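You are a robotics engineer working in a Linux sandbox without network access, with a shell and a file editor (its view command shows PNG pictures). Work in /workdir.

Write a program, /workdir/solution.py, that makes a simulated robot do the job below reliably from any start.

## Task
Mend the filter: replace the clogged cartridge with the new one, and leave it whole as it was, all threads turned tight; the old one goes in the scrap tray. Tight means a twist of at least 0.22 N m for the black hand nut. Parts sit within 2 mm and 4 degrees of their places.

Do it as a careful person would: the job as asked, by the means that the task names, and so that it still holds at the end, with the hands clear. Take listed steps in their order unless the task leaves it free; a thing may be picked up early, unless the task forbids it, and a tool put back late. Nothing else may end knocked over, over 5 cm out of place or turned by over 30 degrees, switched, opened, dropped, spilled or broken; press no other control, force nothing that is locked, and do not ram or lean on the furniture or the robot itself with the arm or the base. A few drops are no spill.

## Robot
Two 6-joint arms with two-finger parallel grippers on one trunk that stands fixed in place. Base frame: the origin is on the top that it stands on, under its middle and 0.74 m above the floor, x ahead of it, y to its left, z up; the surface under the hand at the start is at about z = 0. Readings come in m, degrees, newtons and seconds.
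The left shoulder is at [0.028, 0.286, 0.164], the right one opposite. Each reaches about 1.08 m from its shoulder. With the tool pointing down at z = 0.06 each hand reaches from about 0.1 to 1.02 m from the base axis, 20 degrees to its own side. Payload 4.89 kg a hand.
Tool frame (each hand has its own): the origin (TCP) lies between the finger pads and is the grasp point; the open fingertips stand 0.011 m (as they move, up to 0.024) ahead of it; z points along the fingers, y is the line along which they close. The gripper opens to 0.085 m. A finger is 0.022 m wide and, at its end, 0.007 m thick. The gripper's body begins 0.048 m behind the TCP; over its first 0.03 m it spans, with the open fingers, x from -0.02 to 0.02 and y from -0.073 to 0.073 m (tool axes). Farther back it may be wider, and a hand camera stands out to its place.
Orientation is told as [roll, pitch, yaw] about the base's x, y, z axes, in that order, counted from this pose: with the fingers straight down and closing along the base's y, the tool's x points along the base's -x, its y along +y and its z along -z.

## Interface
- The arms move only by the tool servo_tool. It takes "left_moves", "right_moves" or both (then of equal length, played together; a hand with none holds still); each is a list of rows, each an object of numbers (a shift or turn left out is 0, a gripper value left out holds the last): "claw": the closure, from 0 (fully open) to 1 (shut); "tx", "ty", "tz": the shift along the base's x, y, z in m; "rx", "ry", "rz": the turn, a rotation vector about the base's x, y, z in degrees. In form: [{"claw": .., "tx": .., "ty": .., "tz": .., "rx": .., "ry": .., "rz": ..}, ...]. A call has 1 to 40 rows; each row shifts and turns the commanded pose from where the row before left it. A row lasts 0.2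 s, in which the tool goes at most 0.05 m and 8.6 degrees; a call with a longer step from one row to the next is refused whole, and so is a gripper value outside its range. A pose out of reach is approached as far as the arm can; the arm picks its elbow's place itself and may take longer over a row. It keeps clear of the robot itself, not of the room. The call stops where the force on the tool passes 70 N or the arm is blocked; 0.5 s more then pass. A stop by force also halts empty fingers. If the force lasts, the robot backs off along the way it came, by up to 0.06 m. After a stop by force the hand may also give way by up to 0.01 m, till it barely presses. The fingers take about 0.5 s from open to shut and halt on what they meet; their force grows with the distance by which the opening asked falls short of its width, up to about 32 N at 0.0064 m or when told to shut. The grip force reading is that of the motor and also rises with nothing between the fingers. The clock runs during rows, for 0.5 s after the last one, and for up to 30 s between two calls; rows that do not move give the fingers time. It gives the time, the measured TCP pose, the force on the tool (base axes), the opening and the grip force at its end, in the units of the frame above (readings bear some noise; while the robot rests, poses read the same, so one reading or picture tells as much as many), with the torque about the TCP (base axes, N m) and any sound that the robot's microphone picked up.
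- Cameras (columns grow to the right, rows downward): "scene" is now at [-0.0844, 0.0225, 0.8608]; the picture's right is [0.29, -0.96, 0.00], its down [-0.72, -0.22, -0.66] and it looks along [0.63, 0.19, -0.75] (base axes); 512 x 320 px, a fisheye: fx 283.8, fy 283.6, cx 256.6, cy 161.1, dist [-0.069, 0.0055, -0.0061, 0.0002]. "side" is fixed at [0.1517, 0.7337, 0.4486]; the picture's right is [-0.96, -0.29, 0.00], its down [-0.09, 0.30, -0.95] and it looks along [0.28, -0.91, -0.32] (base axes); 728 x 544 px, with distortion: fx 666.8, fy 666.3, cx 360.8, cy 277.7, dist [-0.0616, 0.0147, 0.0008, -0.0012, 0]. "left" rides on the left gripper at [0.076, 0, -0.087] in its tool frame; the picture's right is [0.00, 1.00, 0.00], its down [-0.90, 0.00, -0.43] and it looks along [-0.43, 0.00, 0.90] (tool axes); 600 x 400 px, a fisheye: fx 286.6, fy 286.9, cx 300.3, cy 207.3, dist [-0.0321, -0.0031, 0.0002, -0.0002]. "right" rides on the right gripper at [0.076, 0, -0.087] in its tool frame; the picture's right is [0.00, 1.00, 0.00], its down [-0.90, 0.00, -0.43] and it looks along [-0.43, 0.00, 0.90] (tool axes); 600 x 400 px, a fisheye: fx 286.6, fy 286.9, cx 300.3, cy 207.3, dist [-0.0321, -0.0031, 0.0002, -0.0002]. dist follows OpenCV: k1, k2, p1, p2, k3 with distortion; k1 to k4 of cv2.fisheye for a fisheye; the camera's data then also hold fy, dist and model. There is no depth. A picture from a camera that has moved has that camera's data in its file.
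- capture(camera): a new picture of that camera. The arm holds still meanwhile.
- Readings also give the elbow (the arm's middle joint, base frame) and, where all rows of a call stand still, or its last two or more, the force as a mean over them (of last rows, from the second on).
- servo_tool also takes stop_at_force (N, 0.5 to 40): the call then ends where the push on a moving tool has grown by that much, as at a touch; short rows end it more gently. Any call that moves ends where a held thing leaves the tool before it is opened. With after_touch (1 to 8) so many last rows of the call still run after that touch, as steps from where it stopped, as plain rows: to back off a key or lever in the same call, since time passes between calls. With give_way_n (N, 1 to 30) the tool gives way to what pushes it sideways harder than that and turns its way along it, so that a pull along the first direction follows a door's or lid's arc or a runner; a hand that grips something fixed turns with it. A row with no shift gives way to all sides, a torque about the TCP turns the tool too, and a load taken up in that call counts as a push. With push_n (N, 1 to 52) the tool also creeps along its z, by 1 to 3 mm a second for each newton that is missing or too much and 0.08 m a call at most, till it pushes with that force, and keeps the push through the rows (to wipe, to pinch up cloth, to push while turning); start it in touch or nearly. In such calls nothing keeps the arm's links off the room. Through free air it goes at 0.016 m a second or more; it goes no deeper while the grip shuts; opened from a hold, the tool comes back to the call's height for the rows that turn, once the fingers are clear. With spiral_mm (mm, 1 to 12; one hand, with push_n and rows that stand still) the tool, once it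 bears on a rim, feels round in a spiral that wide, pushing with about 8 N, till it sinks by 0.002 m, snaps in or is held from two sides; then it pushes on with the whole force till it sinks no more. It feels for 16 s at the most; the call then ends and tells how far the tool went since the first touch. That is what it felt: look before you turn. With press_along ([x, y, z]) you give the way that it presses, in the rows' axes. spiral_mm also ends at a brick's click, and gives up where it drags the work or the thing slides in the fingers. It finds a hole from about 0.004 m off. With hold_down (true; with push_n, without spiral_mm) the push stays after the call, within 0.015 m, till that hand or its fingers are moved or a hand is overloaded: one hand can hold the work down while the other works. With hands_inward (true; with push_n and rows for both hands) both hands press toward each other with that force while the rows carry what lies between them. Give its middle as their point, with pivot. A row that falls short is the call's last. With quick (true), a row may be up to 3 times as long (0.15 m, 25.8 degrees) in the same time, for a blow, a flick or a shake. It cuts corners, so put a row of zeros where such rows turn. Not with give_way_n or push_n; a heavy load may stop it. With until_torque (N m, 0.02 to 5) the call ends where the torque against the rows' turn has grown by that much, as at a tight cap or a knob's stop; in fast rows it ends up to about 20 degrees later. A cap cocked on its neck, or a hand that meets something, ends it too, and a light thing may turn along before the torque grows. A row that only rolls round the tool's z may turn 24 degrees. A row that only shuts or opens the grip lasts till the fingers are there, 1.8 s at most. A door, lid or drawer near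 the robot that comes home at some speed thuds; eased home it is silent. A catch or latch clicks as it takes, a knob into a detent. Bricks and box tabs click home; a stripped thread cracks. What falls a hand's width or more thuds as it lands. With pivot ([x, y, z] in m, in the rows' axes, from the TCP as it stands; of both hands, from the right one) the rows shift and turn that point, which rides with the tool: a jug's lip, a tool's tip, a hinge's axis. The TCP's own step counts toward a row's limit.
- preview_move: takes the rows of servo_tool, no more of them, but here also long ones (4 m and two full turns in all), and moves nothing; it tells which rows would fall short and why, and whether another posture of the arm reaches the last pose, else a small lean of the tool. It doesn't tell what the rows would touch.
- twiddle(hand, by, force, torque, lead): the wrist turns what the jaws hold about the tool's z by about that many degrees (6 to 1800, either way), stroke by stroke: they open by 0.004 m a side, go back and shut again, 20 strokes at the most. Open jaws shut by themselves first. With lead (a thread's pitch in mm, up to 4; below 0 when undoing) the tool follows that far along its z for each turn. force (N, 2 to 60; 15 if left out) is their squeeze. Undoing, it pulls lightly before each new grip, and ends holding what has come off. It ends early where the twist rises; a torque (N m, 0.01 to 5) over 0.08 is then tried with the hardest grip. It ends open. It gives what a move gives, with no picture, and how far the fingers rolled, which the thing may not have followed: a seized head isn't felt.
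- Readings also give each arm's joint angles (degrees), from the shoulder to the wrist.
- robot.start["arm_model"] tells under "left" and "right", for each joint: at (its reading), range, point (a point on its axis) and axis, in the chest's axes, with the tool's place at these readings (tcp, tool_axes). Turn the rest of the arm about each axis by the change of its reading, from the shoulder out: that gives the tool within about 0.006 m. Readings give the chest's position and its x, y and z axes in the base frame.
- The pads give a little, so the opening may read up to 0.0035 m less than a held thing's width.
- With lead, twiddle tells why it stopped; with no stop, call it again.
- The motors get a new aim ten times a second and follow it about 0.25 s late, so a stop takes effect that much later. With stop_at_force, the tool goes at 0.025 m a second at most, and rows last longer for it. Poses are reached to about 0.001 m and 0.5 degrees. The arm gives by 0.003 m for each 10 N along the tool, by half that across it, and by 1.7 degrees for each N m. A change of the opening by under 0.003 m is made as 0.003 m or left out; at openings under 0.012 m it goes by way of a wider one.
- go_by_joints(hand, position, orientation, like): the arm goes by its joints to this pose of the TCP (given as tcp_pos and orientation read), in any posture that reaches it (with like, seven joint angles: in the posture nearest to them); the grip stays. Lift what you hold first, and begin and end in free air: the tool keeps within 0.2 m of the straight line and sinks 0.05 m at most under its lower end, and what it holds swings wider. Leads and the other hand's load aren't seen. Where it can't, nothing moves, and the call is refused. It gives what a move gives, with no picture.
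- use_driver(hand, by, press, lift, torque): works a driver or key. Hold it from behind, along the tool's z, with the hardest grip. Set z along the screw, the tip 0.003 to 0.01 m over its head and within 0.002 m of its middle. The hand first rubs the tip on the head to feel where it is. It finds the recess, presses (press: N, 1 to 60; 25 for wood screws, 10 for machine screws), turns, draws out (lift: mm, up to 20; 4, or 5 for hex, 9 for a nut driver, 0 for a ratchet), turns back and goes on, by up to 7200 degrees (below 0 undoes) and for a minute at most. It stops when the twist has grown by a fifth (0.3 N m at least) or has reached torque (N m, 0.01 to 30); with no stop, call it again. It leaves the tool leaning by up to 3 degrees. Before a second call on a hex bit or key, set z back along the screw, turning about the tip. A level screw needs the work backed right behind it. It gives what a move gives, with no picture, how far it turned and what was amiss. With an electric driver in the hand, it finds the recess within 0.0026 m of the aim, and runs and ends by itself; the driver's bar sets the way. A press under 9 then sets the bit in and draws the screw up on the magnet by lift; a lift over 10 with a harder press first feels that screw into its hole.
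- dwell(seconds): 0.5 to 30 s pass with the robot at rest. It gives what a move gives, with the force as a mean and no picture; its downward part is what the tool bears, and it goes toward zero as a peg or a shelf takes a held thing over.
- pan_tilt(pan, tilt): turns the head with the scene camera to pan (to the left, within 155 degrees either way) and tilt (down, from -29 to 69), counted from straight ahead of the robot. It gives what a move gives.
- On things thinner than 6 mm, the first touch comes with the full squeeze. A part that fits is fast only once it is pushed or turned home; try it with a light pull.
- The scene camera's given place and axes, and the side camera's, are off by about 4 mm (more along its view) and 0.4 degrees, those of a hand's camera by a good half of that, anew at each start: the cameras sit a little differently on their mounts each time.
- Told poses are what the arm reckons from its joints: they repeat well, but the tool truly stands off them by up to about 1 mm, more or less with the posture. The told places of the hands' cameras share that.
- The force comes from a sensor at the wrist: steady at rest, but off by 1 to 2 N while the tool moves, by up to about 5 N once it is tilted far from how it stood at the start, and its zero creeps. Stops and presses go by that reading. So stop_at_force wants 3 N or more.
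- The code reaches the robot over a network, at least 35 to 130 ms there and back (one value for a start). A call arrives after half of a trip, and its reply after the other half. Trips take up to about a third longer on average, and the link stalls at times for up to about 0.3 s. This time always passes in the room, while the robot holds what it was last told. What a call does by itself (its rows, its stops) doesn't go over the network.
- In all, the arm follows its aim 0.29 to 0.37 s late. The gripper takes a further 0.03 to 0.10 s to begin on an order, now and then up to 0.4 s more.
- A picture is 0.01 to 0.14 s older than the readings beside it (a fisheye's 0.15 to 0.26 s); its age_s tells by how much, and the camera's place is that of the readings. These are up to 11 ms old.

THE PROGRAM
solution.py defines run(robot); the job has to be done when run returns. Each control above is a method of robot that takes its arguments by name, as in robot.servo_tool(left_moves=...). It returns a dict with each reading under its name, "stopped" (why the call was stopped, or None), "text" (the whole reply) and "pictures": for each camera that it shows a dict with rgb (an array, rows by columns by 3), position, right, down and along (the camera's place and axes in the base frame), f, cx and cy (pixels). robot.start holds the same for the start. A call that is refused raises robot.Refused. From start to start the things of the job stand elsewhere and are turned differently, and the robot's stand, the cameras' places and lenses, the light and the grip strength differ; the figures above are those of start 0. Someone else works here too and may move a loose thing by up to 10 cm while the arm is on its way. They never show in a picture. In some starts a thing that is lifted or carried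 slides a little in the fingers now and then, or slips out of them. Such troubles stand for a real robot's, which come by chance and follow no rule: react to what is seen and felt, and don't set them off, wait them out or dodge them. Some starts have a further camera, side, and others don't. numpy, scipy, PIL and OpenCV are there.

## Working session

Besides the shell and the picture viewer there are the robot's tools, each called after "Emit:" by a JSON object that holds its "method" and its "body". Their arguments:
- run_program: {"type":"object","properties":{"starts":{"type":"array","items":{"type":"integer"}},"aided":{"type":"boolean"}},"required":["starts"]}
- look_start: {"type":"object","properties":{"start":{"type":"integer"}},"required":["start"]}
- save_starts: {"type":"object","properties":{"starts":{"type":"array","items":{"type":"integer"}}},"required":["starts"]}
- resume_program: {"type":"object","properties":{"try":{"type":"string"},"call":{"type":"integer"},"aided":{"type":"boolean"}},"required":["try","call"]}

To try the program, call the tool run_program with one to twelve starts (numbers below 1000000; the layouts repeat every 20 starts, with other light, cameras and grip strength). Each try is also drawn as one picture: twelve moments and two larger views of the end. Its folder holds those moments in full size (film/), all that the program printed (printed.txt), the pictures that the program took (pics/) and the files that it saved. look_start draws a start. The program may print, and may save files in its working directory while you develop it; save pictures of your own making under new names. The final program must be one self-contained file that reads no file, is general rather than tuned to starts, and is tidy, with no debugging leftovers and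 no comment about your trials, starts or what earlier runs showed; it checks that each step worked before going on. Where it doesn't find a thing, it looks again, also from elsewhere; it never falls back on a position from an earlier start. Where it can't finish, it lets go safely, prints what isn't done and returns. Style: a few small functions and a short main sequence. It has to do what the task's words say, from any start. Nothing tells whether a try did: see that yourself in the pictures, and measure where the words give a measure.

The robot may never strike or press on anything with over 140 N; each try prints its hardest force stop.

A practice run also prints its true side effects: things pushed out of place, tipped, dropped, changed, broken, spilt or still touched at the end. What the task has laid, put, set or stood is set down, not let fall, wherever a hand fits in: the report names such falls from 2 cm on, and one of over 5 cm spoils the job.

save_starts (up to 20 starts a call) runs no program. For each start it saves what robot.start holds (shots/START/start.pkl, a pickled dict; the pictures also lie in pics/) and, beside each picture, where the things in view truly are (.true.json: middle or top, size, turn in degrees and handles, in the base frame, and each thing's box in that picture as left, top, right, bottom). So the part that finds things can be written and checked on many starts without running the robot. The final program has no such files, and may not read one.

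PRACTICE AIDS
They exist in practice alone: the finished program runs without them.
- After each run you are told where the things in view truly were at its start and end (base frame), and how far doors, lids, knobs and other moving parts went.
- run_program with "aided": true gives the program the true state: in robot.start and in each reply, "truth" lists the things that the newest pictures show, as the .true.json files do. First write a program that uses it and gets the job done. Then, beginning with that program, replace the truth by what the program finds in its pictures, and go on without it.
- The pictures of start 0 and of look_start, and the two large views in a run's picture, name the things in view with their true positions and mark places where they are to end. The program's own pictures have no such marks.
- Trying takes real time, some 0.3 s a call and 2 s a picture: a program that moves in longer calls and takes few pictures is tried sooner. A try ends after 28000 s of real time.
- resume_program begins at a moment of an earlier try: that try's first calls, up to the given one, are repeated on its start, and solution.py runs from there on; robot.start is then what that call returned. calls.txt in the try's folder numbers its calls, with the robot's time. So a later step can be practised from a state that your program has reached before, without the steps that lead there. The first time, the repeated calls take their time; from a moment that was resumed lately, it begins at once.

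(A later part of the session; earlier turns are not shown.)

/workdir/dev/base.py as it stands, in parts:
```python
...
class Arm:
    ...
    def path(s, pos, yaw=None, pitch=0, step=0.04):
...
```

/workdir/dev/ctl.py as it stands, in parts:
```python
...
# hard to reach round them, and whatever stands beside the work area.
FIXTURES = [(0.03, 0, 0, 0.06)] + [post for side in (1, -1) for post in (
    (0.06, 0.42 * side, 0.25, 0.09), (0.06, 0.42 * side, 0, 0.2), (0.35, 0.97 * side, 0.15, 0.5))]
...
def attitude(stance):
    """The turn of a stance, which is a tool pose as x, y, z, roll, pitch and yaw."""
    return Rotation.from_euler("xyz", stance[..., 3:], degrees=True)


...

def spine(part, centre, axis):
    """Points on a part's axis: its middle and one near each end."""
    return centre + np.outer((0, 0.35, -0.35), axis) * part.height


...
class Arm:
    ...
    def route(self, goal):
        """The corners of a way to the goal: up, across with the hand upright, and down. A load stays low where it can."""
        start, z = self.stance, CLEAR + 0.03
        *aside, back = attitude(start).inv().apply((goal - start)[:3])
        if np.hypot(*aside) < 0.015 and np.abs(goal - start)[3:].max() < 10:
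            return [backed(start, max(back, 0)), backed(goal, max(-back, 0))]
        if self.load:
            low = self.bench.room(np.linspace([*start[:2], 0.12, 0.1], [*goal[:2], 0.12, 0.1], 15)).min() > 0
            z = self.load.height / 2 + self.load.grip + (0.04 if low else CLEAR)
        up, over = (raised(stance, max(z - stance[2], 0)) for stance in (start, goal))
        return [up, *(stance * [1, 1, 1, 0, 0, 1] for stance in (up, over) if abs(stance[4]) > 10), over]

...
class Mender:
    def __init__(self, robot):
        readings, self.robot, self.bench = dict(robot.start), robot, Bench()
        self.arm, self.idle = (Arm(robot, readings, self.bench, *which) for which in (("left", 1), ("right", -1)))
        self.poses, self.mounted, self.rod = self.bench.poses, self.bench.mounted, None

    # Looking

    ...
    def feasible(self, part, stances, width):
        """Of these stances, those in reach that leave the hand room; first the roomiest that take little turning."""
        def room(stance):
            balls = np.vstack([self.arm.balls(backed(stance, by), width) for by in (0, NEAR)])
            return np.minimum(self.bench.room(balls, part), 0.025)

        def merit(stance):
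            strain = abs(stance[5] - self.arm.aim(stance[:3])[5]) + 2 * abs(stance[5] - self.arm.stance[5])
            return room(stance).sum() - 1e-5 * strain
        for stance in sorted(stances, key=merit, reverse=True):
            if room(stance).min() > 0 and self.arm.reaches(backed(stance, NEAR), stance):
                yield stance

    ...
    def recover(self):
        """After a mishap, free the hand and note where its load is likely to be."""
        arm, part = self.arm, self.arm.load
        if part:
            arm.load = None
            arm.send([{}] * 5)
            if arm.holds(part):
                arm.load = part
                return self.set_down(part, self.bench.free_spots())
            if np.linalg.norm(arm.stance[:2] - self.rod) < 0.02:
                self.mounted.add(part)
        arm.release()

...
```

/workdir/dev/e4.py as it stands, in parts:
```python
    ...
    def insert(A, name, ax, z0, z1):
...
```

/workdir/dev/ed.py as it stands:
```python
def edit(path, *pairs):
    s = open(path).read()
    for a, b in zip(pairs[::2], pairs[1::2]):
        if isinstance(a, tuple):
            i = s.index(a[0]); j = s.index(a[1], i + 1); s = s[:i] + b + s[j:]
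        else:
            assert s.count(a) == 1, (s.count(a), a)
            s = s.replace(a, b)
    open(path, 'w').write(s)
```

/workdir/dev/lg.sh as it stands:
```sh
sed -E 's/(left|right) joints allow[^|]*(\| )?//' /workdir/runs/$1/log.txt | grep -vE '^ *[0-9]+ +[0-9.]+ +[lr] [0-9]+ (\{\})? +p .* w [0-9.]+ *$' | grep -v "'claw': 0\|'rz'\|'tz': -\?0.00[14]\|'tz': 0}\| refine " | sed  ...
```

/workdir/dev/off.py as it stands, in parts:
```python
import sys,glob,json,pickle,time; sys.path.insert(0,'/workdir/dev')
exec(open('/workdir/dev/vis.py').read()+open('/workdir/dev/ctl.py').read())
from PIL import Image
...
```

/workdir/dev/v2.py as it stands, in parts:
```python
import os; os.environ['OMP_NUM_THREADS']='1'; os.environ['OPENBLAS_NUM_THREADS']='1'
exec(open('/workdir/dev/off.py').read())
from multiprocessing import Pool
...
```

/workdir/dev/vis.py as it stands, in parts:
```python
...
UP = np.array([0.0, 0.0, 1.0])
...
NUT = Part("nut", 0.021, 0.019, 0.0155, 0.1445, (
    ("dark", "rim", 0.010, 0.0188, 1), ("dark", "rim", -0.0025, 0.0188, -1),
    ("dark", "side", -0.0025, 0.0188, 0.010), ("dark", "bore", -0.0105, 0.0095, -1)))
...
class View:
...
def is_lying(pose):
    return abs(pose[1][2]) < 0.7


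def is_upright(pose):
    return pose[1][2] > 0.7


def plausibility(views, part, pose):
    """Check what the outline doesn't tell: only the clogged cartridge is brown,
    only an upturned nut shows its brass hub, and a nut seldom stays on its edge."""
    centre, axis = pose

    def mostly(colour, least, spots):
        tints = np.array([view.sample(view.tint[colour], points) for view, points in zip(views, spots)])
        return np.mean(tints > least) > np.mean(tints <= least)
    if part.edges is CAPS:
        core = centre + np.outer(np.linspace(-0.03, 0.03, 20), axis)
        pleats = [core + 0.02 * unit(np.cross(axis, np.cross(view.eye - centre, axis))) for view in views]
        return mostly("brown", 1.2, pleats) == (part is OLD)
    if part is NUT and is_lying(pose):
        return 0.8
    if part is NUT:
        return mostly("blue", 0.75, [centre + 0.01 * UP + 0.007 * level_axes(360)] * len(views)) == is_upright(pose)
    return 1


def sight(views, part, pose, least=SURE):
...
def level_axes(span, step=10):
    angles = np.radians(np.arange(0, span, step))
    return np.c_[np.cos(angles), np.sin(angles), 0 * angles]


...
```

View /workdir/pics/m.png

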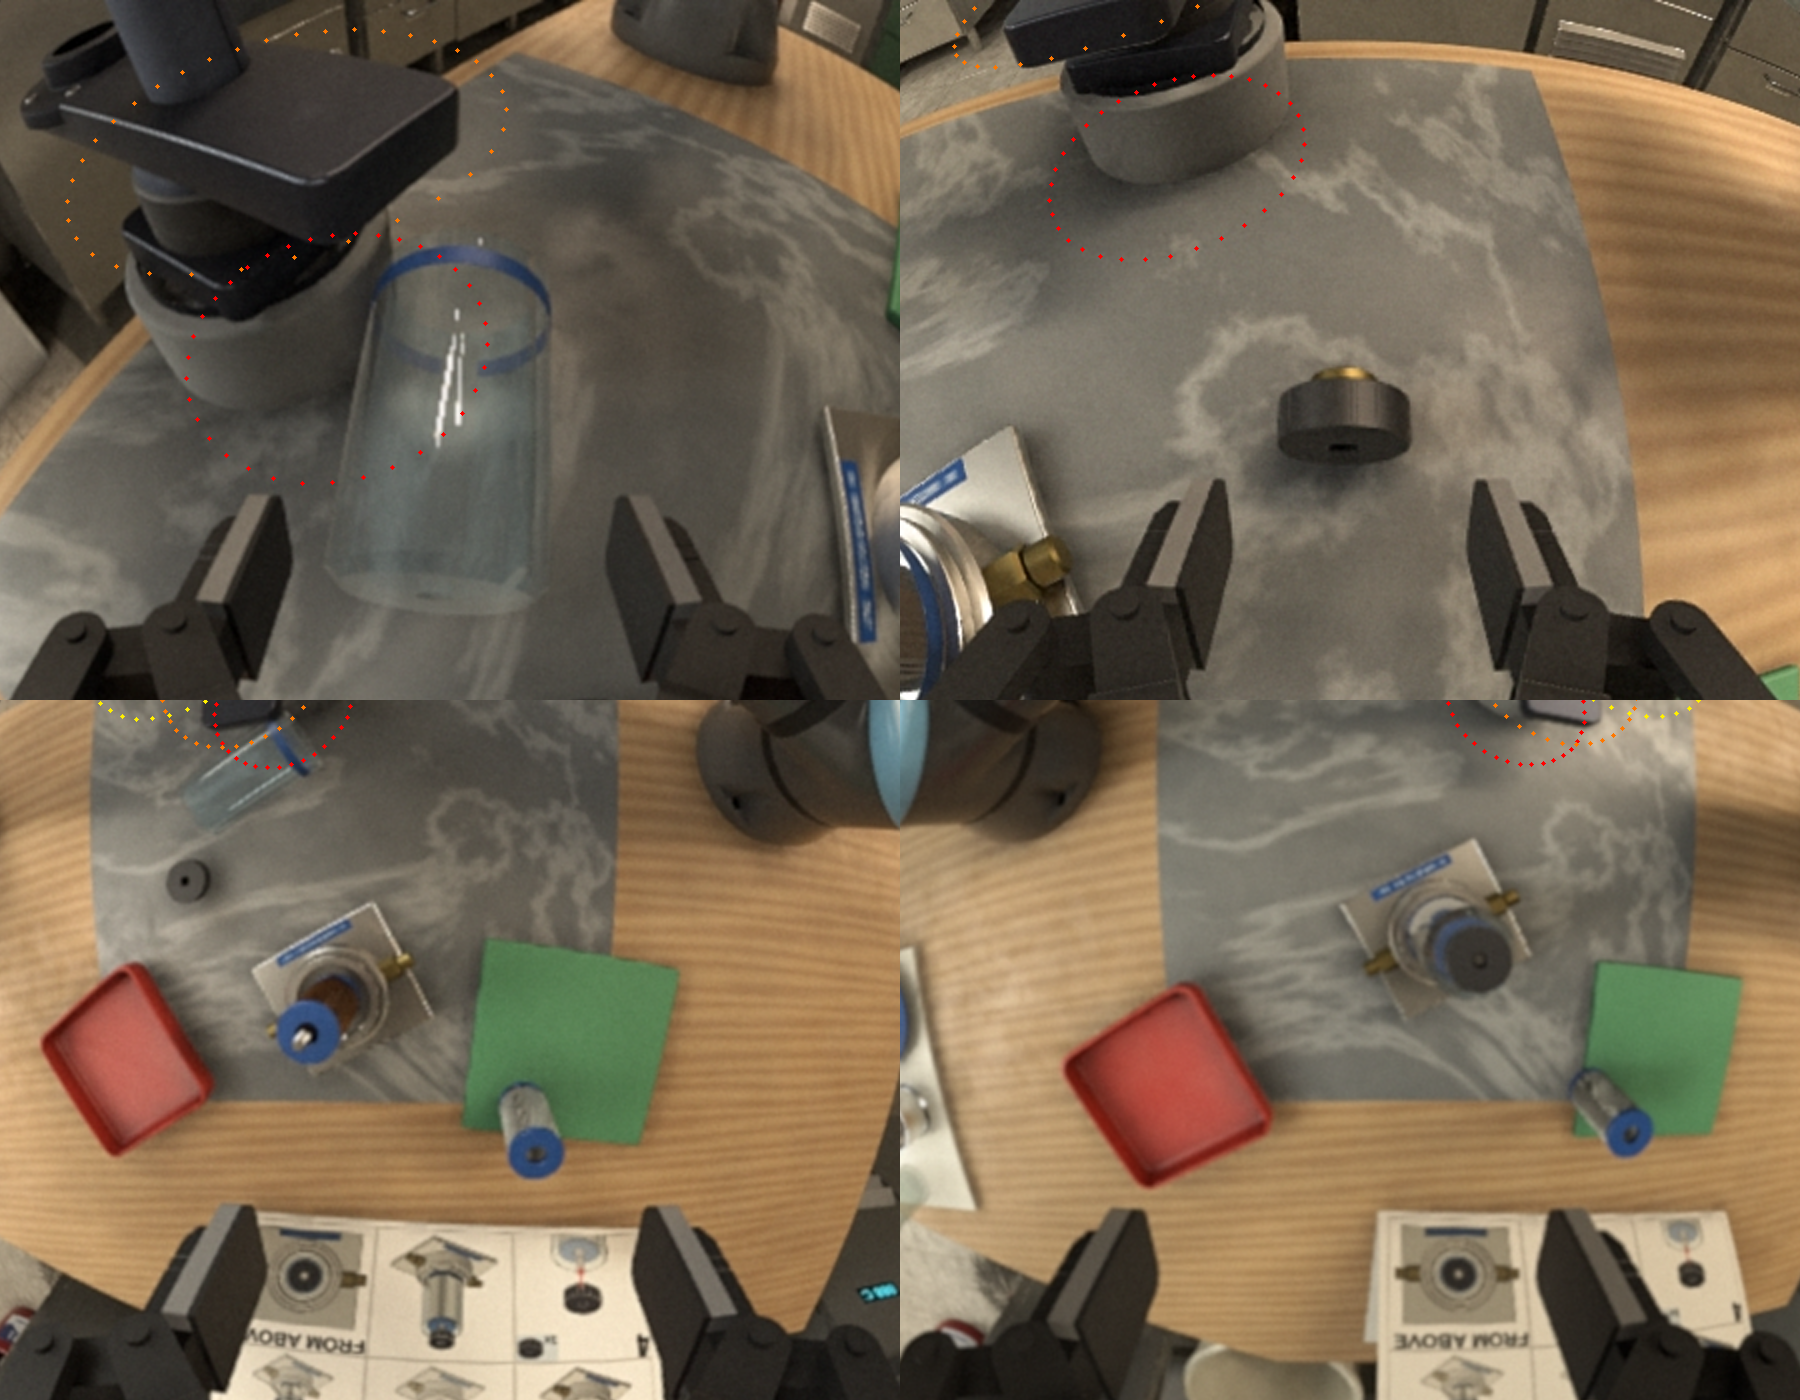

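```bash
cd /workdir && cat > /tmp/e.py <<'EOF'
import sys; sys.path.insert(0,'/workdir/dev')
from ed import edit
edit('/workdir/dev/vis.py',
'''    """Check what the outline doesn't tell: only the clogged cartridge is brown,
    only an upturned nut shows its brass hub, and a nut seldom stays on its edge."""''',
'''    """Check what the outline doesn't tell: only the clogged cartridge is brown, and the nut's brass hub is its underside."""''',
("    if part is NUT and is_lying(pose):", "    return 1\n"),
'''    if part is NUT:
        hub = centre + (0.002 * level_axes(360) - 0.007 * axis if is_lying(pose) else 0.007 * level_axes(360) + 0.01 * UP)
        brass = not mostly("blue", 0.75, [hub] * len(views))
        return 0.8 + 0.15 * brass if is_lying(pose) else brass != is_upright(pose)
''')
edit('/workdir/dev/ctl.py',
"FIXTURES = [(0.03, 0, 0, 0.06)]", "FIXTURES = [(0.005, 0, 0.9, 0.06)]",
'''def spine(part''', '''def in_line(start, goal, turn):
    """Whether the goal lies along the tool's axis from the start, with a yaw that differs by less than the turn."""
    aside = attitude(start).inv().apply((goal - start)[:3])[:2]
    return np.hypot(*aside) < 0.015 and np.all(np.abs(goal - start)[3:] < (8, 8, turn))


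def spine(part''',
'''        *aside, back = attitude(start).inv().apply((goal - start)[:3])
        if np.hypot(*aside) < 0.015 and np.abs(goal - start)[3:].max() < 10:
''', '''        if in_line(start, goal, 10):
            back = attitude(start).apply(UP) @ (goal - start)[:3]
''',
'''self.bench.poses, self.bench.mounted, None
''', '''self.bench.poses, self.bench.mounted, None
        self.mishaps = []  # the stances in which something went wrong
''',
'''        for stance in sorted(stances, key=merit, reverse=True):
''', '''        untried = [stance for stance in stances if not any(in_line(mishap, stance, 45) for mishap in self.mishaps)]
        for stance in sorted(untried, key=merit, reverse=True):
''',
'''        arm, part = self.arm, self.arm.load
''', '''        arm, part = self.arm, self.arm.load
        self.mishaps.append(arm.stance)
''')
EOF
python3 /tmp/e.py; cat dev/v2.py; time python3 dev/v2.py nut 01 2>&1 | tail -60 | cut -c1-200
```

```text
import os; os.environ['OMP_NUM_THREADS']='1'; os.environ['OPENBLAS_NUM_THREADS']='1'
exec(open('/workdir/dev/off.py').read())
from multiprocessing import Pool
cv2.setNumThreads(1)
PARTS={'nut':NUT,'bell':BELL,'old':OLD,'new':NEW}
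def cases(pref=''):
    for run in sorted(os.listdir('runs')):
        if not os.path.exists(f'runs/{run}/looks.pkl') or not run.startswith(pref): continue
        A=looks(run); ks=list(A); seen=set(); T={}
        for a,b in zip(ks,ks[1:]):
            T.update(A[a]['truth']); T.update(A[b]['truth'])
            if 'survey' in A[a]['by'] and 'survey' in A[b]['by'] and b-a<=3 and abs(A[a]['stance'][0]-A[b]['stance'][0])<.01 and abs(A[a]['stance'][1]+A[b]['stance'][1])<.01:
                for nm,part in PARTS.items():
                    t={**A[a]['truth'],**A[b]['truth']}.get(NAMES.get(part.name,part.name))
                    if t and t['centre'][2]<0.075:
                        key=(nm,tuple(np.round(t['centre'],2)),round(A[a]['stance'][0],1))
                        if key not in seen: seen.add(key); yield run,a,b,nm,dict(T)
def one(c):
    run,a,b,nm,T=c; part=PARTS[nm]; L={'truth':T}
    views=[view(run,n,245)[0] for n in (a,b)]
    B=Bench(); B.note_surroundings(views); B.poses[HEAD]=tpose(L,HEAD); B.mounted=set()
    for p in PARTS.values():
        if NAMES.get(p.name,p.name) in T:
            if tpose(L,p)[0][2]>.075: B.mounted.add(p)
            elif p is not part: B.poses[p]=tpose(L,p)
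    if hasattr(B,'vacant'): places=B.vacant()
    else:
        places=grid(*TABLE,.006); places=places[B.room(np.c_[lifted(places,.032),np.zeros(len(places))])>0]
    if not any(v.shows(tpose(L,part)[0][None]*[1,1,0])[0] for v in views): return ''
    global resting_match
    rm=resting_match; got=[]
    def spy(*a):
        r=rm(*a); got.append(r); return r
    resting_match=spy; t=time.process_time(); res=search(views,part,places); t=time.process_time()-t; resting_match=rm
    tp=tpose(L,part); tilt=T[NAMES.get(part.name,part.name)]['tilt']
    def ok(p):
        e=abs(np.degrees(np.arccos(p[1][2]))-tilt)
        return np.linalg.norm(p[0]-tp[0])<.012 and (min(e,abs(180-e)) if part.edges is CAPS else e)<30
    rank=next((i for i,p in enumerate(res) if ok(p)),-1)
    tq=max([q for p,q in got if ok(p)],default=0); fp,fq=max([(p,q) for p,q in got if not ok(p)],key=lambda m:m[1],default=(tp,0))
    return f"{nm:4s} {run:12s} {a:3d} {b:3d} {tp[0]*1000} t{tilt} rank {rank} true {tq:.2f} false {fq:.2f} {(fp[0]*1000).round()} az {fp[1][2]:.1f} n {len(res)} {t:.0f}s"+(' <<<' if rank else '')
if __name__=='__main__':
    cs=[c for c in cases(sys.argv[2] if len(sys.argv)>2 else '') if c[3] in sys.argv[1].split(',')]
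    with Pool(2, maxtasksperchild=1) as P: print('\n'.join(sorted(filter(None,P.map(one,cs,1)))))
nut  010_start2   137 140 [400.0 -21.0  11.0] t0 rank 0 true 1.00 false 0.68 [400.0 -21.0  13.0] az 0.1 n 3 21s
nut  014_start24  207 210 [358.0  40.0  11.0] t0 rank 0 true 1.00 false 0.66 [360.0  41.0  14.0] az 0.1 n 3 19s
nut  014_start25  147 150 [64. 34. 11.] t180 rank 0 true 0.82 false 0.52 [360.  11.  17.] az 1.0 n 6 22s
nut  015_start11  192 195 [201.   0.  11.] t0 rank 0 true 0.99 false 0.70 [462. 319.  27.] az -0.0 n 5 21s
nut  015_start11  686 689 [252.  43.  11.] t0 rank 0 true 0.99 false 0.66 [ 347. -455.   16.] az 1.0 n 4 23s
nut  015_start13  124 127 [276.  16.  11.] t0 rank 0 true 0.94 false 0.58 [474. 230.  11.] az 1.0 n 3 21s
nut  015_start14  175 178 [180.   1.  11.] t0 rank 0 true 1.00 false 0.58 [180.   6.  21.] az -0.0 n 4 22s
nut  015_start14  436 439 [ 329. -186.   11.] t0 rank 0 true 0.60 false 0.50 [ 315. -187.   20.] az -0.0 n 3 22s
nut  015_start17  152 155 [182. -81.  11.] t0 rank 0 true 1.00 false 0.59 [180. -79.  15.] az 0.0 n 2 22s
nut  015_start19  180 183 [399.   0.  11.] t0 rank 0 true 1.00 false 0.67 [403.   0.  13.] az 0.1 n 2 22s
nut  015_start19  196 199 [399.   0.  11.] t0 rank 0 true 0.99 false 0.65 [522. 320.  13.] az 1.0 n 4 21s
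nut  015_start3   183 186 [ 161. -101.   11.] t0 rank 0 true 0.97 false 0.56 [163. -97.  16.] az -0.0 n 2 21s
nut  015_start6   158 161 [179. -59.  11.] t0 rank 0 true 0.99 false 0.61 [180. -57.  18.] az -0.0 n 4 21s
nut  015_start9   187 190 [ 140. -119.   11.] t0 rank 0 true 0.98 false 0.58 [ 141. -120.   20.] az 0.0 n 4 21s
nut  016_start11  199 202 [202.  -1.  11.] t0 rank 0 true 0.99 false 0.69 [459. 317.  25.] az -0.1 n 5 21s
nut  016_start14  191 194 [179.   1.  11.] t0 rank 0 true 1.00 false 0.60 [ 372. -177.   17.] az 1.0 n 4 20s
nut  016_start17  154 157 [181. -81.  11.] t0 rank 0 true 1.00 false 0.60 [180. -80.  19.] az 0.0 n 2 22s
nut  016_start17  199 202 [181. -81.  11.] t0 rank -1 true 0.00 false 0.62 [531. 270.  26.] az 0.0 n 5 23s <<<
nut  016_start19  194 197 [179. -98.  11.] t0 rank 0 true 1.00 false 0.59 [180. -98.  21.] az 0.0 n 3 20s
nut  016_start19  512 515 [ 191. -169.   11.] t0 rank 0 true 0.93 false 0.60 [ 191. -171.   20.] az 0.0 n 3 21s
nut  016_start19  541 544 [ 79. -54.  11.] t180 rank 0 true 0.99 false 0.74 [ 82. -54.   7.] az 0.0 n 3 21s
nut  016_start25  179 182 [ 88. -28.  11.] t0 rank 0 true 0.97 false 0.54 [ 92. -29.  24.] az 0.0 n 5 22s
nut  016_start3   159 162 [ 161. -101.   11.] t0 rank 0 true 0.99 false 0.57 [ 161. -100.   19.] az 0.0 n 2 24s
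nut  016_start6   159 162 [199. -79.  11.] t0 rank 0 true 0.99 false 0.58 [199. -80.  19.] az 0.0 n 3 20s
nut  016_start9   152 155 [ 160. -138.   11.] t0 rank 0 true 0.98 false 0.61 [465. 231.  16.] az 1.0 n 4 21s
nut  017_start105 157 160 [180.  -1.  11.] t0 rank 0 true 0.96 false 0.65 [ 380. -449.   15.] az 1.0 n 5 22s
nut  017_start25  223 226 [179.   0.  11.] t0 rank 0 true 0.95 false 0.60 [182.  -1.  21.] az 0.0 n 3 21s
nut  018_start108 213 216 [261. -40.  11.] t0 rank 0 true 0.99 false 0.59 [259. -39.  18.] az 0.0 n 2 20s
nut  018_start115 149 152 [ 178. -140.   11.] t0 rank 0 true 0.99 false 0.59 [ 178. -138.   20.] az 0.0 n 5 20s
nut  018_start115 299 302 [ 232. -109.   11.] t0 rank 0 true 0.99 false 0.57 [ 233. -109.   15.] az 0.0 n 1 21s
nut  018_start116 311 314 [198.  -1.  11.] t0 rank 0 true 1.00 false 0.63 [ 351. -456.   16.] az 1.0 n 6 21s
nut  018_start24  147 150 [359.  41.  11.] t0 rank 0 true 1.00 false 0.68 [363.  42.  14.] az 0.1 n 2 21s
nut  018_start24  292 295 [ 329. -106.   11.] t0 rank 0 true 0.80 false 0.58 [458. 166.  26.] az -0.0 n 2 23s
nut  018_start25  156 159 [180.   0.  11.] t0 rank 0 true 0.94 false 0.58 [179.  -7.  19.] az -0.0 n 5 22s
nut  019_start108 214 217 [262. -40.  11.] t0 rank 0 true 0.99 false 0.59 [261. -37.  17.] az -0.0 n 3 20s
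nut  019_start115 240 243 [ 158. -120.   11.] t0 rank 0 true 0.99 false 0.59 [ 159. -120.   16.] az 0.0 n 1 23s
nut  019_start2   125 128 [149. 155.  19.] t90 rank 0 true 0.84 false 0.82 [148. 162.  10.] az 1.0 n 3 21s
nut  019_start2   176 179 [164. 166.  19.] t90 rank 0 true 0.81 false 0.73 [164. 166.  16.] az 1.0 n 2 21s
nut  019_start2   210 213 [158.  78.  11.] t180 rank 0 true 1.00 false 0.70 [158.  80.  12.] az 0.0 n 3 21s
nut  019_start2   270 273 [127.  77.  11.] t0 rank 0 true 0.95 false 0.59 [ 360. -195.   13.] az 1.0 n 3 21s
nut  019_start2   460 463 [114.  -8.  11.] t0 rank 0 true 0.94 false 0.56 [ 446. -332.   19.] az -0.0 n 2 23s
nut  019_start25  280 283 [179.   1.  11.] t0 rank 0 true 0.92 false 0.55 [182.  -0.  18.] az 0.0 n 4 22s
real	8m11.422s
user	15m17.664s
sys	0m31.881s
```

```bash
cd /workdir && grep -h " hold " runs/019*/log.txt | sed -E 's/ +/ /g; s/\[[0-9., ]*,[0-9., ]*\] //; s/\| \[[^]]*\] (ax [[(][^])]*[])] )?//' | grep -v "hold nut" | cut -c1-170 | sort -k4,4 | head -70; sh dev/lg.sh 019_start25 | sed -n '/> refit bell/,/> fasten/p' | awk '!($3=="match" && $5<0.5)' | cut -c1-200 | tail -45
```

```text
 143 282.1 hold bell [ 0.8 0.0 -33.7] [0.0 0.0] -> [ 1.7 -0.3 -33.8] [-0.7 1.5] ERR [ 1.0 0.1 -0.2] tilt 0
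 144 276.6 hold bell [ 0.0 0.0 -33.5] [-0.2 0.0] -> [ 0.6 0.7 -33.6] [0.1 0.6] ERR [1.2 0.2 1.1] tilt 0
 145 268.4 hold bell [ -0.1 0.0 -33.3] [-0.2 -0.0] -> [ 0.7 -0.2 -35.0] [-0.2 0.0] ERR [-1.5 -0.5 0.6] tilt 0
 147 290.8 hold bell [ 0.3 0.0 -33.1] [ 0.1 -0.0] -> [ 1.4 0.8 -33.9] [ 0.1 -0.0] ERR [ 2.2 -0.2 0.2] tilt 0
 149 282.4 hold bell [ -0.5 -0.0 -32.3] [0.1 0.0] -> [ -0.2 -0.7 -31.5] [0.1 0.0] ERR [ 1.2 -0.2 1.3] tilt 0
 151 278.0 hold bell [ -0.4 -0.0 -32.9] [0.3 0.0] -> [ -0.4 1.0 -33.9] [0.3 0.0] ERR [ 1.7 -0.1 0.1] tilt 0
 153 289.6 hold bell [ 0.1 0.0 -33.4] [-0.3 0.0] -> [ 1.4 -0.3 -34.5] [-0.3 0.0] ERR [ 1.8 -0.3 -0.8] tilt 0
 153 292.5 hold bell [ -0.6 0.0 -32.8] [-0.1 0.0] -> [ 0.6 0.2 -33.1] [0.6 0.1] ERR [1.1 0.7 0.3] tilt 0
 158 296.4 hold bell [ 0.0 -0.0 -33.1] [-0.0 0.0] -> [ 0.3 0.2 -33.5] [-0.0 -0.0] ERR [ 0.3 -0.2 0.5] tilt 0
 241 465.2 hold bell [ 0.2 -0.0 -32.7] [-0.3 -0.0] -> [ -1.0 0.9 -32.2] [-0.3 0.0] ERR [0.2 0.5 1.1] tilt 0
 243 463.3 hold bell [ 0.5 -0.0 -33.5] [-0.1 0.0] -> [ 3.2 -0.0 -33.7] [-0.0 0.0] ERR [1.8 0.1 0.6] tilt 0
 250 446.2 hold bell [ 0.3 0.0 -32.6] [ 0.1 -0.0] -> [ 0.4 0.9 -31.2] [ 0.1 -0.1] ERR [0.6 1.0 2.4] tilt 0
 250 460.7 hold bell [ -0.4 -0.0 -33.7] [0.1 0.0] -> [ -0.8 1.0 -33.2] [1.1 0.1] ERR [-0.3 0.8 1.2] tilt 0
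 256 464.0 hold bell [ -0.1 0.0 -32.4] [ 0.2 -0.0] -> [ 0.9 1.1 -31.4] [1.7 0.2] ERR [1.4 1.4 1.5] tilt 0
 265 501.8 hold bell [ 0.2 -0.0 -32.7] [0.0 0.0] -> [ 1.3 0.9 -32.2] [ 0.0 -0.0] ERR [ 1.3 -0.1 1.1] tilt 0
 293 528.6 hold bell [ 0.2 0.0 -30.3] [0.0 0.0] -> [ -0.3 1.0 -30.4] [1.4 0.2] ERR [1.4 1.5 0.3] tilt 0
 295 680.6 hold bell [ 0.4 0.0 -32.3] [-0.1 -0.0] -> [ -0.2 1.3 -31.9] [-0.1 0.0] ERR [0.5 1.2 1.0] tilt 0
 319 610.0 hold bell [ 0.5 0.0 -32.9] [ 0.2 -0.0] -> [ 0.5 -0.6 -43.0] [-3.4 1.3] ERR [-0.5 -0.9 -4.9] tilt 0
 327 627.9 hold bell [ -0.3 0.0 -33.4] [ 0.1 -0.0] -> [ 0.8 -0.8 -34.4] [0.2 0.0] ERR [ 1.5 -0.3 -0.1] tilt 0
 420 901.5 hold bell [ 0.1 0.0 -33.0] [ 0.2 -0.0] -> [ -1.4 0.9 -32.2] [0.2 0.0] ERR [-0.5 1.2 2.0] tilt 0
 177 327.5 hold clogged cartridge [ -0.1 -0.0 -34.7] [-0.1 0.0] -> [ 0.8 -1.1 -36.3] [-0.1 -0.0] ERR [-0.4 -0.8 -1.5] tilt 0
 178 346.7 hold clogged cartridge [ 0.1 -0.0 -34.0] [0.0 0.0] -> [ 1.3 0.1 -35.4] [-0.1 -0.1] ERR [ 1.9 -0.5 -1.1] tilt 0
 179 338.3 hold clogged cartridge [ 0.2 -0.0 -34.8] [0.0 0.0] -> [ 1.8 1.4 -35.9] [-0.5 0.3] ERR [ 1.5 0.7 -1.3] tilt 1
 179 352.2 hold clogged cartridge [ 0.1 -0.0 -35.0] [0.0 0.0] -> [ 1.5 1.4 -36.4] [-0.4 0.3] ERR [ 1.2 1.4 -1.6] tilt 1
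 181 342.5 hold clogged cartridge [ -0.1 -0.0 -35.9] [0.3 0.0] -> [ 0.2 0.3 -36.7] [0.2 0.2] ERR [ 0.6 0.3 -0.0] tilt 0
 186 340.8 hold clogged cartridge [ -0.0 -0.0 -35.1] [0.1 0.0] -> [ 1.3 1.7 -37.8] [0.0 0.0] ERR [ 1.4 2.3 -1.9] tilt 1
 188 353.1 hold clogged cartridge [ -0.1 0.0 -34.6] [0.1 0.0] -> [ 1.9 1.0 -36.7] [-0.5 -0.1] ERR [ 1.8 2.5 -1.3] tilt 1
 188 358.0 hold clogged cartridge [ -0.4 -0.0 -34.1] [-0.3 0.0] -> [ 0.7 1.1 -35.1] [-0.3 0.0] ERR [-0.1 1.3 -0.8] tilt 1
 196 362.1 hold clogged cartridge [ -0.3 -0.0 -35.7] [0.2 0.0] -> [ 0.6 -0.0 -37.5] [-0.2 -0.1] ERR [ 0.6 0.4 -1.2] tilt 0
 327 741.1 hold clogged cartridge [ -0.5 -0.0 -33.8] [0.1 0.0] -> [ 0.8 0.7 -35.3] [ 0.1 -0.0] ERR [-0.2 1.0 -1.1] tilt 0
 210 385.5 hold new cartridge [ 0.2 -0.0 -35.0] [-0.1 0.0] -> [ -0.6 1.2 -35.6] [-0.1 0.0] ERR [ 1.6 0.8 -1.3] tilt 0
 210 404.2 hold new cartridge [ -0.1 0.0 -35.5] [0.0 0.0] -> [ -0.2 1.2 -36.1] [-0.0 0.0] ERR [ 1.5 0.9 -1.5] tilt 0
 212 400.6 hold new cartridge [ 0.7 -0.0 -35.3] [-0.0 -0.0] -> [ 2.7 -0.5 -36.1] [-0.0 -0.0] ERR [ 2.9 -0.7 -1.9] tilt 1
 217 384.3 hold new cartridge [ 0.3 0.0 -34.7] [-0.1 0.0] -> [ 1.3 1.3 -35.5] [ 0.3 -0.2] ERR [ 1.7 0.8 -1.8] tilt 0
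 219 403.0 hold new cartridge [ -0.2 0.0 -35.5] [-0.1 -0.0] -> [ -0.4 0.6 -35.8] [ 0.1 -0.0] ERR [ 0.8 1.2 -0.8] tilt 0
 222 401.3 hold new cartridge [ 0.3 0.0 -35.4] [0.1 0.0] -> [ 0.1 1.3 -36.7] [ 0.1 -0.0] ERR [ 1.4 1.9 -2.5] tilt 0
 223 410.9 hold new cartridge [ -0.1 0.0 -21.5] [32.7 0.0] -> [ -0.7 0.9 -22.6] [32.7 -0.0] ERR [ 0.2 -1.2 0.6] tilt 1
 235 427.4 hold new cartridge [ 1.6 -0.0 -23.0] [33.7 0.0] -> [ 1.8 -0.7 -21.6] [32.7 0.3] ERR [-1.3 0.1 0.5] tilt 1
 237 446.4 hold new cartridge [ 1.6 0.0 -23.5] [33.4 -0.0] -> [ 2.6 1.3 -21.7] [33.4 0.0] ERR [-1.7 0.4 0.6] tilt 179
 253 454.5 hold new cartridge [ 0.5 0.0 -35.0] [ 0.0 -0.0] -> [ 1.3 -0.9 -34.8] [ 0.0 -0.0] ERR [ 0.8 -0.4 -1.2] tilt 1
 262 468.7 hold new cartridge [ -0.5 0.0 -34.1] [-0.1 0.0] -> [ -1.0 0.9 -35.4] [-0.1 0.0] ERR [ 1.1 1.1 -2.2] tilt 0
 264 486.4 hold new cartridge [ -0.6 -0.0 -35.2] [0.5 0.0] -> [ 0.2 -1.3 -35.3] [ 0.5 -0.0] ERR [ 0.6 -1.8 -2.1] tilt 179
 389 841.6 hold new cartridge [ 0.2 -0.0 -34.8] [0.4 0.0] -> [ 0.6 1.0 -40.5] [0.4 0.0] ERR [ 0.1 1.1 -1.8] tilt 0
 277 501.5 > locate bell
 277 501.5 > survey
 283 512.9 match bell 0.73 [235.5 -44.5 53.2] ERR [ 2.5 -0.5 2.2] tilt 0
 283 512.9 match bell 0.52 [235.5 -43.6 55.8] ax (0, -90) ERR [2.5 0.4 4.8] tilt 0
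 283 512.9 match bell 0.58 [ 258.8 -448.3 27.2] ax (-179, 0) ERR [ 25.8 -404.3 -23.8] tilt 0
 283 512.9 match bell 0.50 [371.1 -66.5 30.9] ax (82, 1) ERR [138.1 -22.5 -20.1] tilt 0
 283 512.9 search bell 9 25.8s
 286 543.5 match bell 0.78 [233.9 -44.5 52.4] ERR [ 0.9 -0.5 1.4] tilt 0
 287 543.5 > take_up bell
 290 550.3 l 14 saf6 p [233.8 -45.2 131.4] [0.2, 0.1, 60.0] F [0.3, -0.3, 0.0] w 0.0739 
 292 551.2 match bell 0.76 [234.1 -43.9 51.5] ERR [1.1 0.1 0.5] tilt 0
 294 555.8 l 10 saf6 p [234.5 -43.9 83.9] [0.3, 0.0, 60.1] F [0.0, -0.3, -0.2] w 0.0739 
 296 556.7 match bell 0.76 [234.2 -43.9 51.4] ERR [1.2 0.1 0.4] tilt 0
 297 558.7 l 1 {'claw': 1} p [234.5 -43.7 84.1] [0.3, 0.0, 60.1] F [-0.4, 0.3, 0.3] w 0.0571 
 297 558.7 > put_on bell
 297 558.7 > over_filter
 298 560.5 l 16 p [234.8 -43.1 252.4] [0.0, 0.2, 60.0] F [0.1, 0.0, -0.9] w 0.0092 heard: thud | the held thing left the tool; the commanded pose is now the measured one
 298 560.5 !! Trouble('the bell slipped out of the fingers') [234.8 -43.1 252.4 0.0 0.2 60.0] 
 298 560.5 > recover
 302 566.4 > refit bell
 302 566.4 > stand_up bell
 302 566.4 > locate bell
 302 566.4 > survey
 308 574.7 match bell 0.78 [236.7 -45.2 52.5] ERR [ 1.7 -1.2 1.5] tilt 0
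 308 574.7 match bell 0.52 [ 238.1 -447.9 49.7] ERR [ 3.1 -403.9 -1.3] tilt 0
 308 574.7 match bell 0.60 [236.9 -44.2 55.6] ax (0, -90) ERR [ 1.9 -0.2 4.6] tilt 0
 308 574.7 match bell 0.52 [ 372.6 -110.0 50.5] ax (0, -90) ERR [137.6 -66.0 -0.5] tilt 0
 308 574.7 match bell 0.56 [ 258.5 -448.7 26.7] ax (-178, 0) ERR [ 23.5 -404.7 -24.3] tilt 0
 308 574.7 search bell 9 26.9s
 311 606.3 match bell 0.83 [235.6 -45.1 51.8] ERR [ 0.6 -1.1 0.8] tilt 0
 312 606.3 > take_up bell
 315 613.7 l 14 saf6 p [236.5 -45.1 129.4] [-0.2, -0.1, 29.7] F [-0.1, 0.3, -0.1] w 0.0742 
 317 614.6 match bell 0.78 [236.0 -44.6 51.3] ERR [ 1.0 -0.6 0.3] tilt 0
 319 619.2 l 10 saf6 p [236.4 -45.3 84.9] [-0.2, -0.1, 30.2] F [0.2, -0.2, 0.2] w 0.0742 
 321 620.1 match bell 0.77 [235.7 -44.5 51.6] ERR [ 0.7 -0.5 0.6] tilt 0
 322 622.3 l 1 {'claw': 1} p [236.3 -45.1 85.1] [-0.1, -0.1, 29.9] F [-0.1, 0.1, -0.4] w 0.0581 
 322 622.3 > put_on bell
 322 622.3 > over_filter
 325 626.8 match label 0.99 [333.7 94.8 10.0] ax (-173, 0) ERR [ 1.7 -1.2 -66.0] tilt 0
 327 627.9 hold bell [0.74, 0.75, 0.52, 0.39, 0.39, 0.74, 0.69, 0.59, 0.53, 0.49] [ -0.3 0.0 -33.4] [ 0.1 -0.0] -> [ 0.8 -0.8 -34.4] [0.2 0.0] | [334.5 93.7 221.9] ax [0.2 0.1] ERR [ 1.5 -0.3 -0.1] ti
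 330 639.1 l 40 saf4 p [332.5 95.1 153.1] [0.0, 0.0, 7.5] F [0.1, -0.2, -1.3] w 0.0581 
 331 643.0 l 17 saf4 p [332.7 95.0 117.1] [-0.1, 0.0, 7.5] F [0.1, -0.1, 0.4] w 0.0581 TOUCH
 334 647.0 > probe bell
 337 653.0 l 13 saf4 p [333.4 94.3 157.5] [-0.1, 0.0, 7.0] F [-3.4, 0.3, 8.0] w 0.0251 TOUCH
 339 655.1 > fasten nut
```

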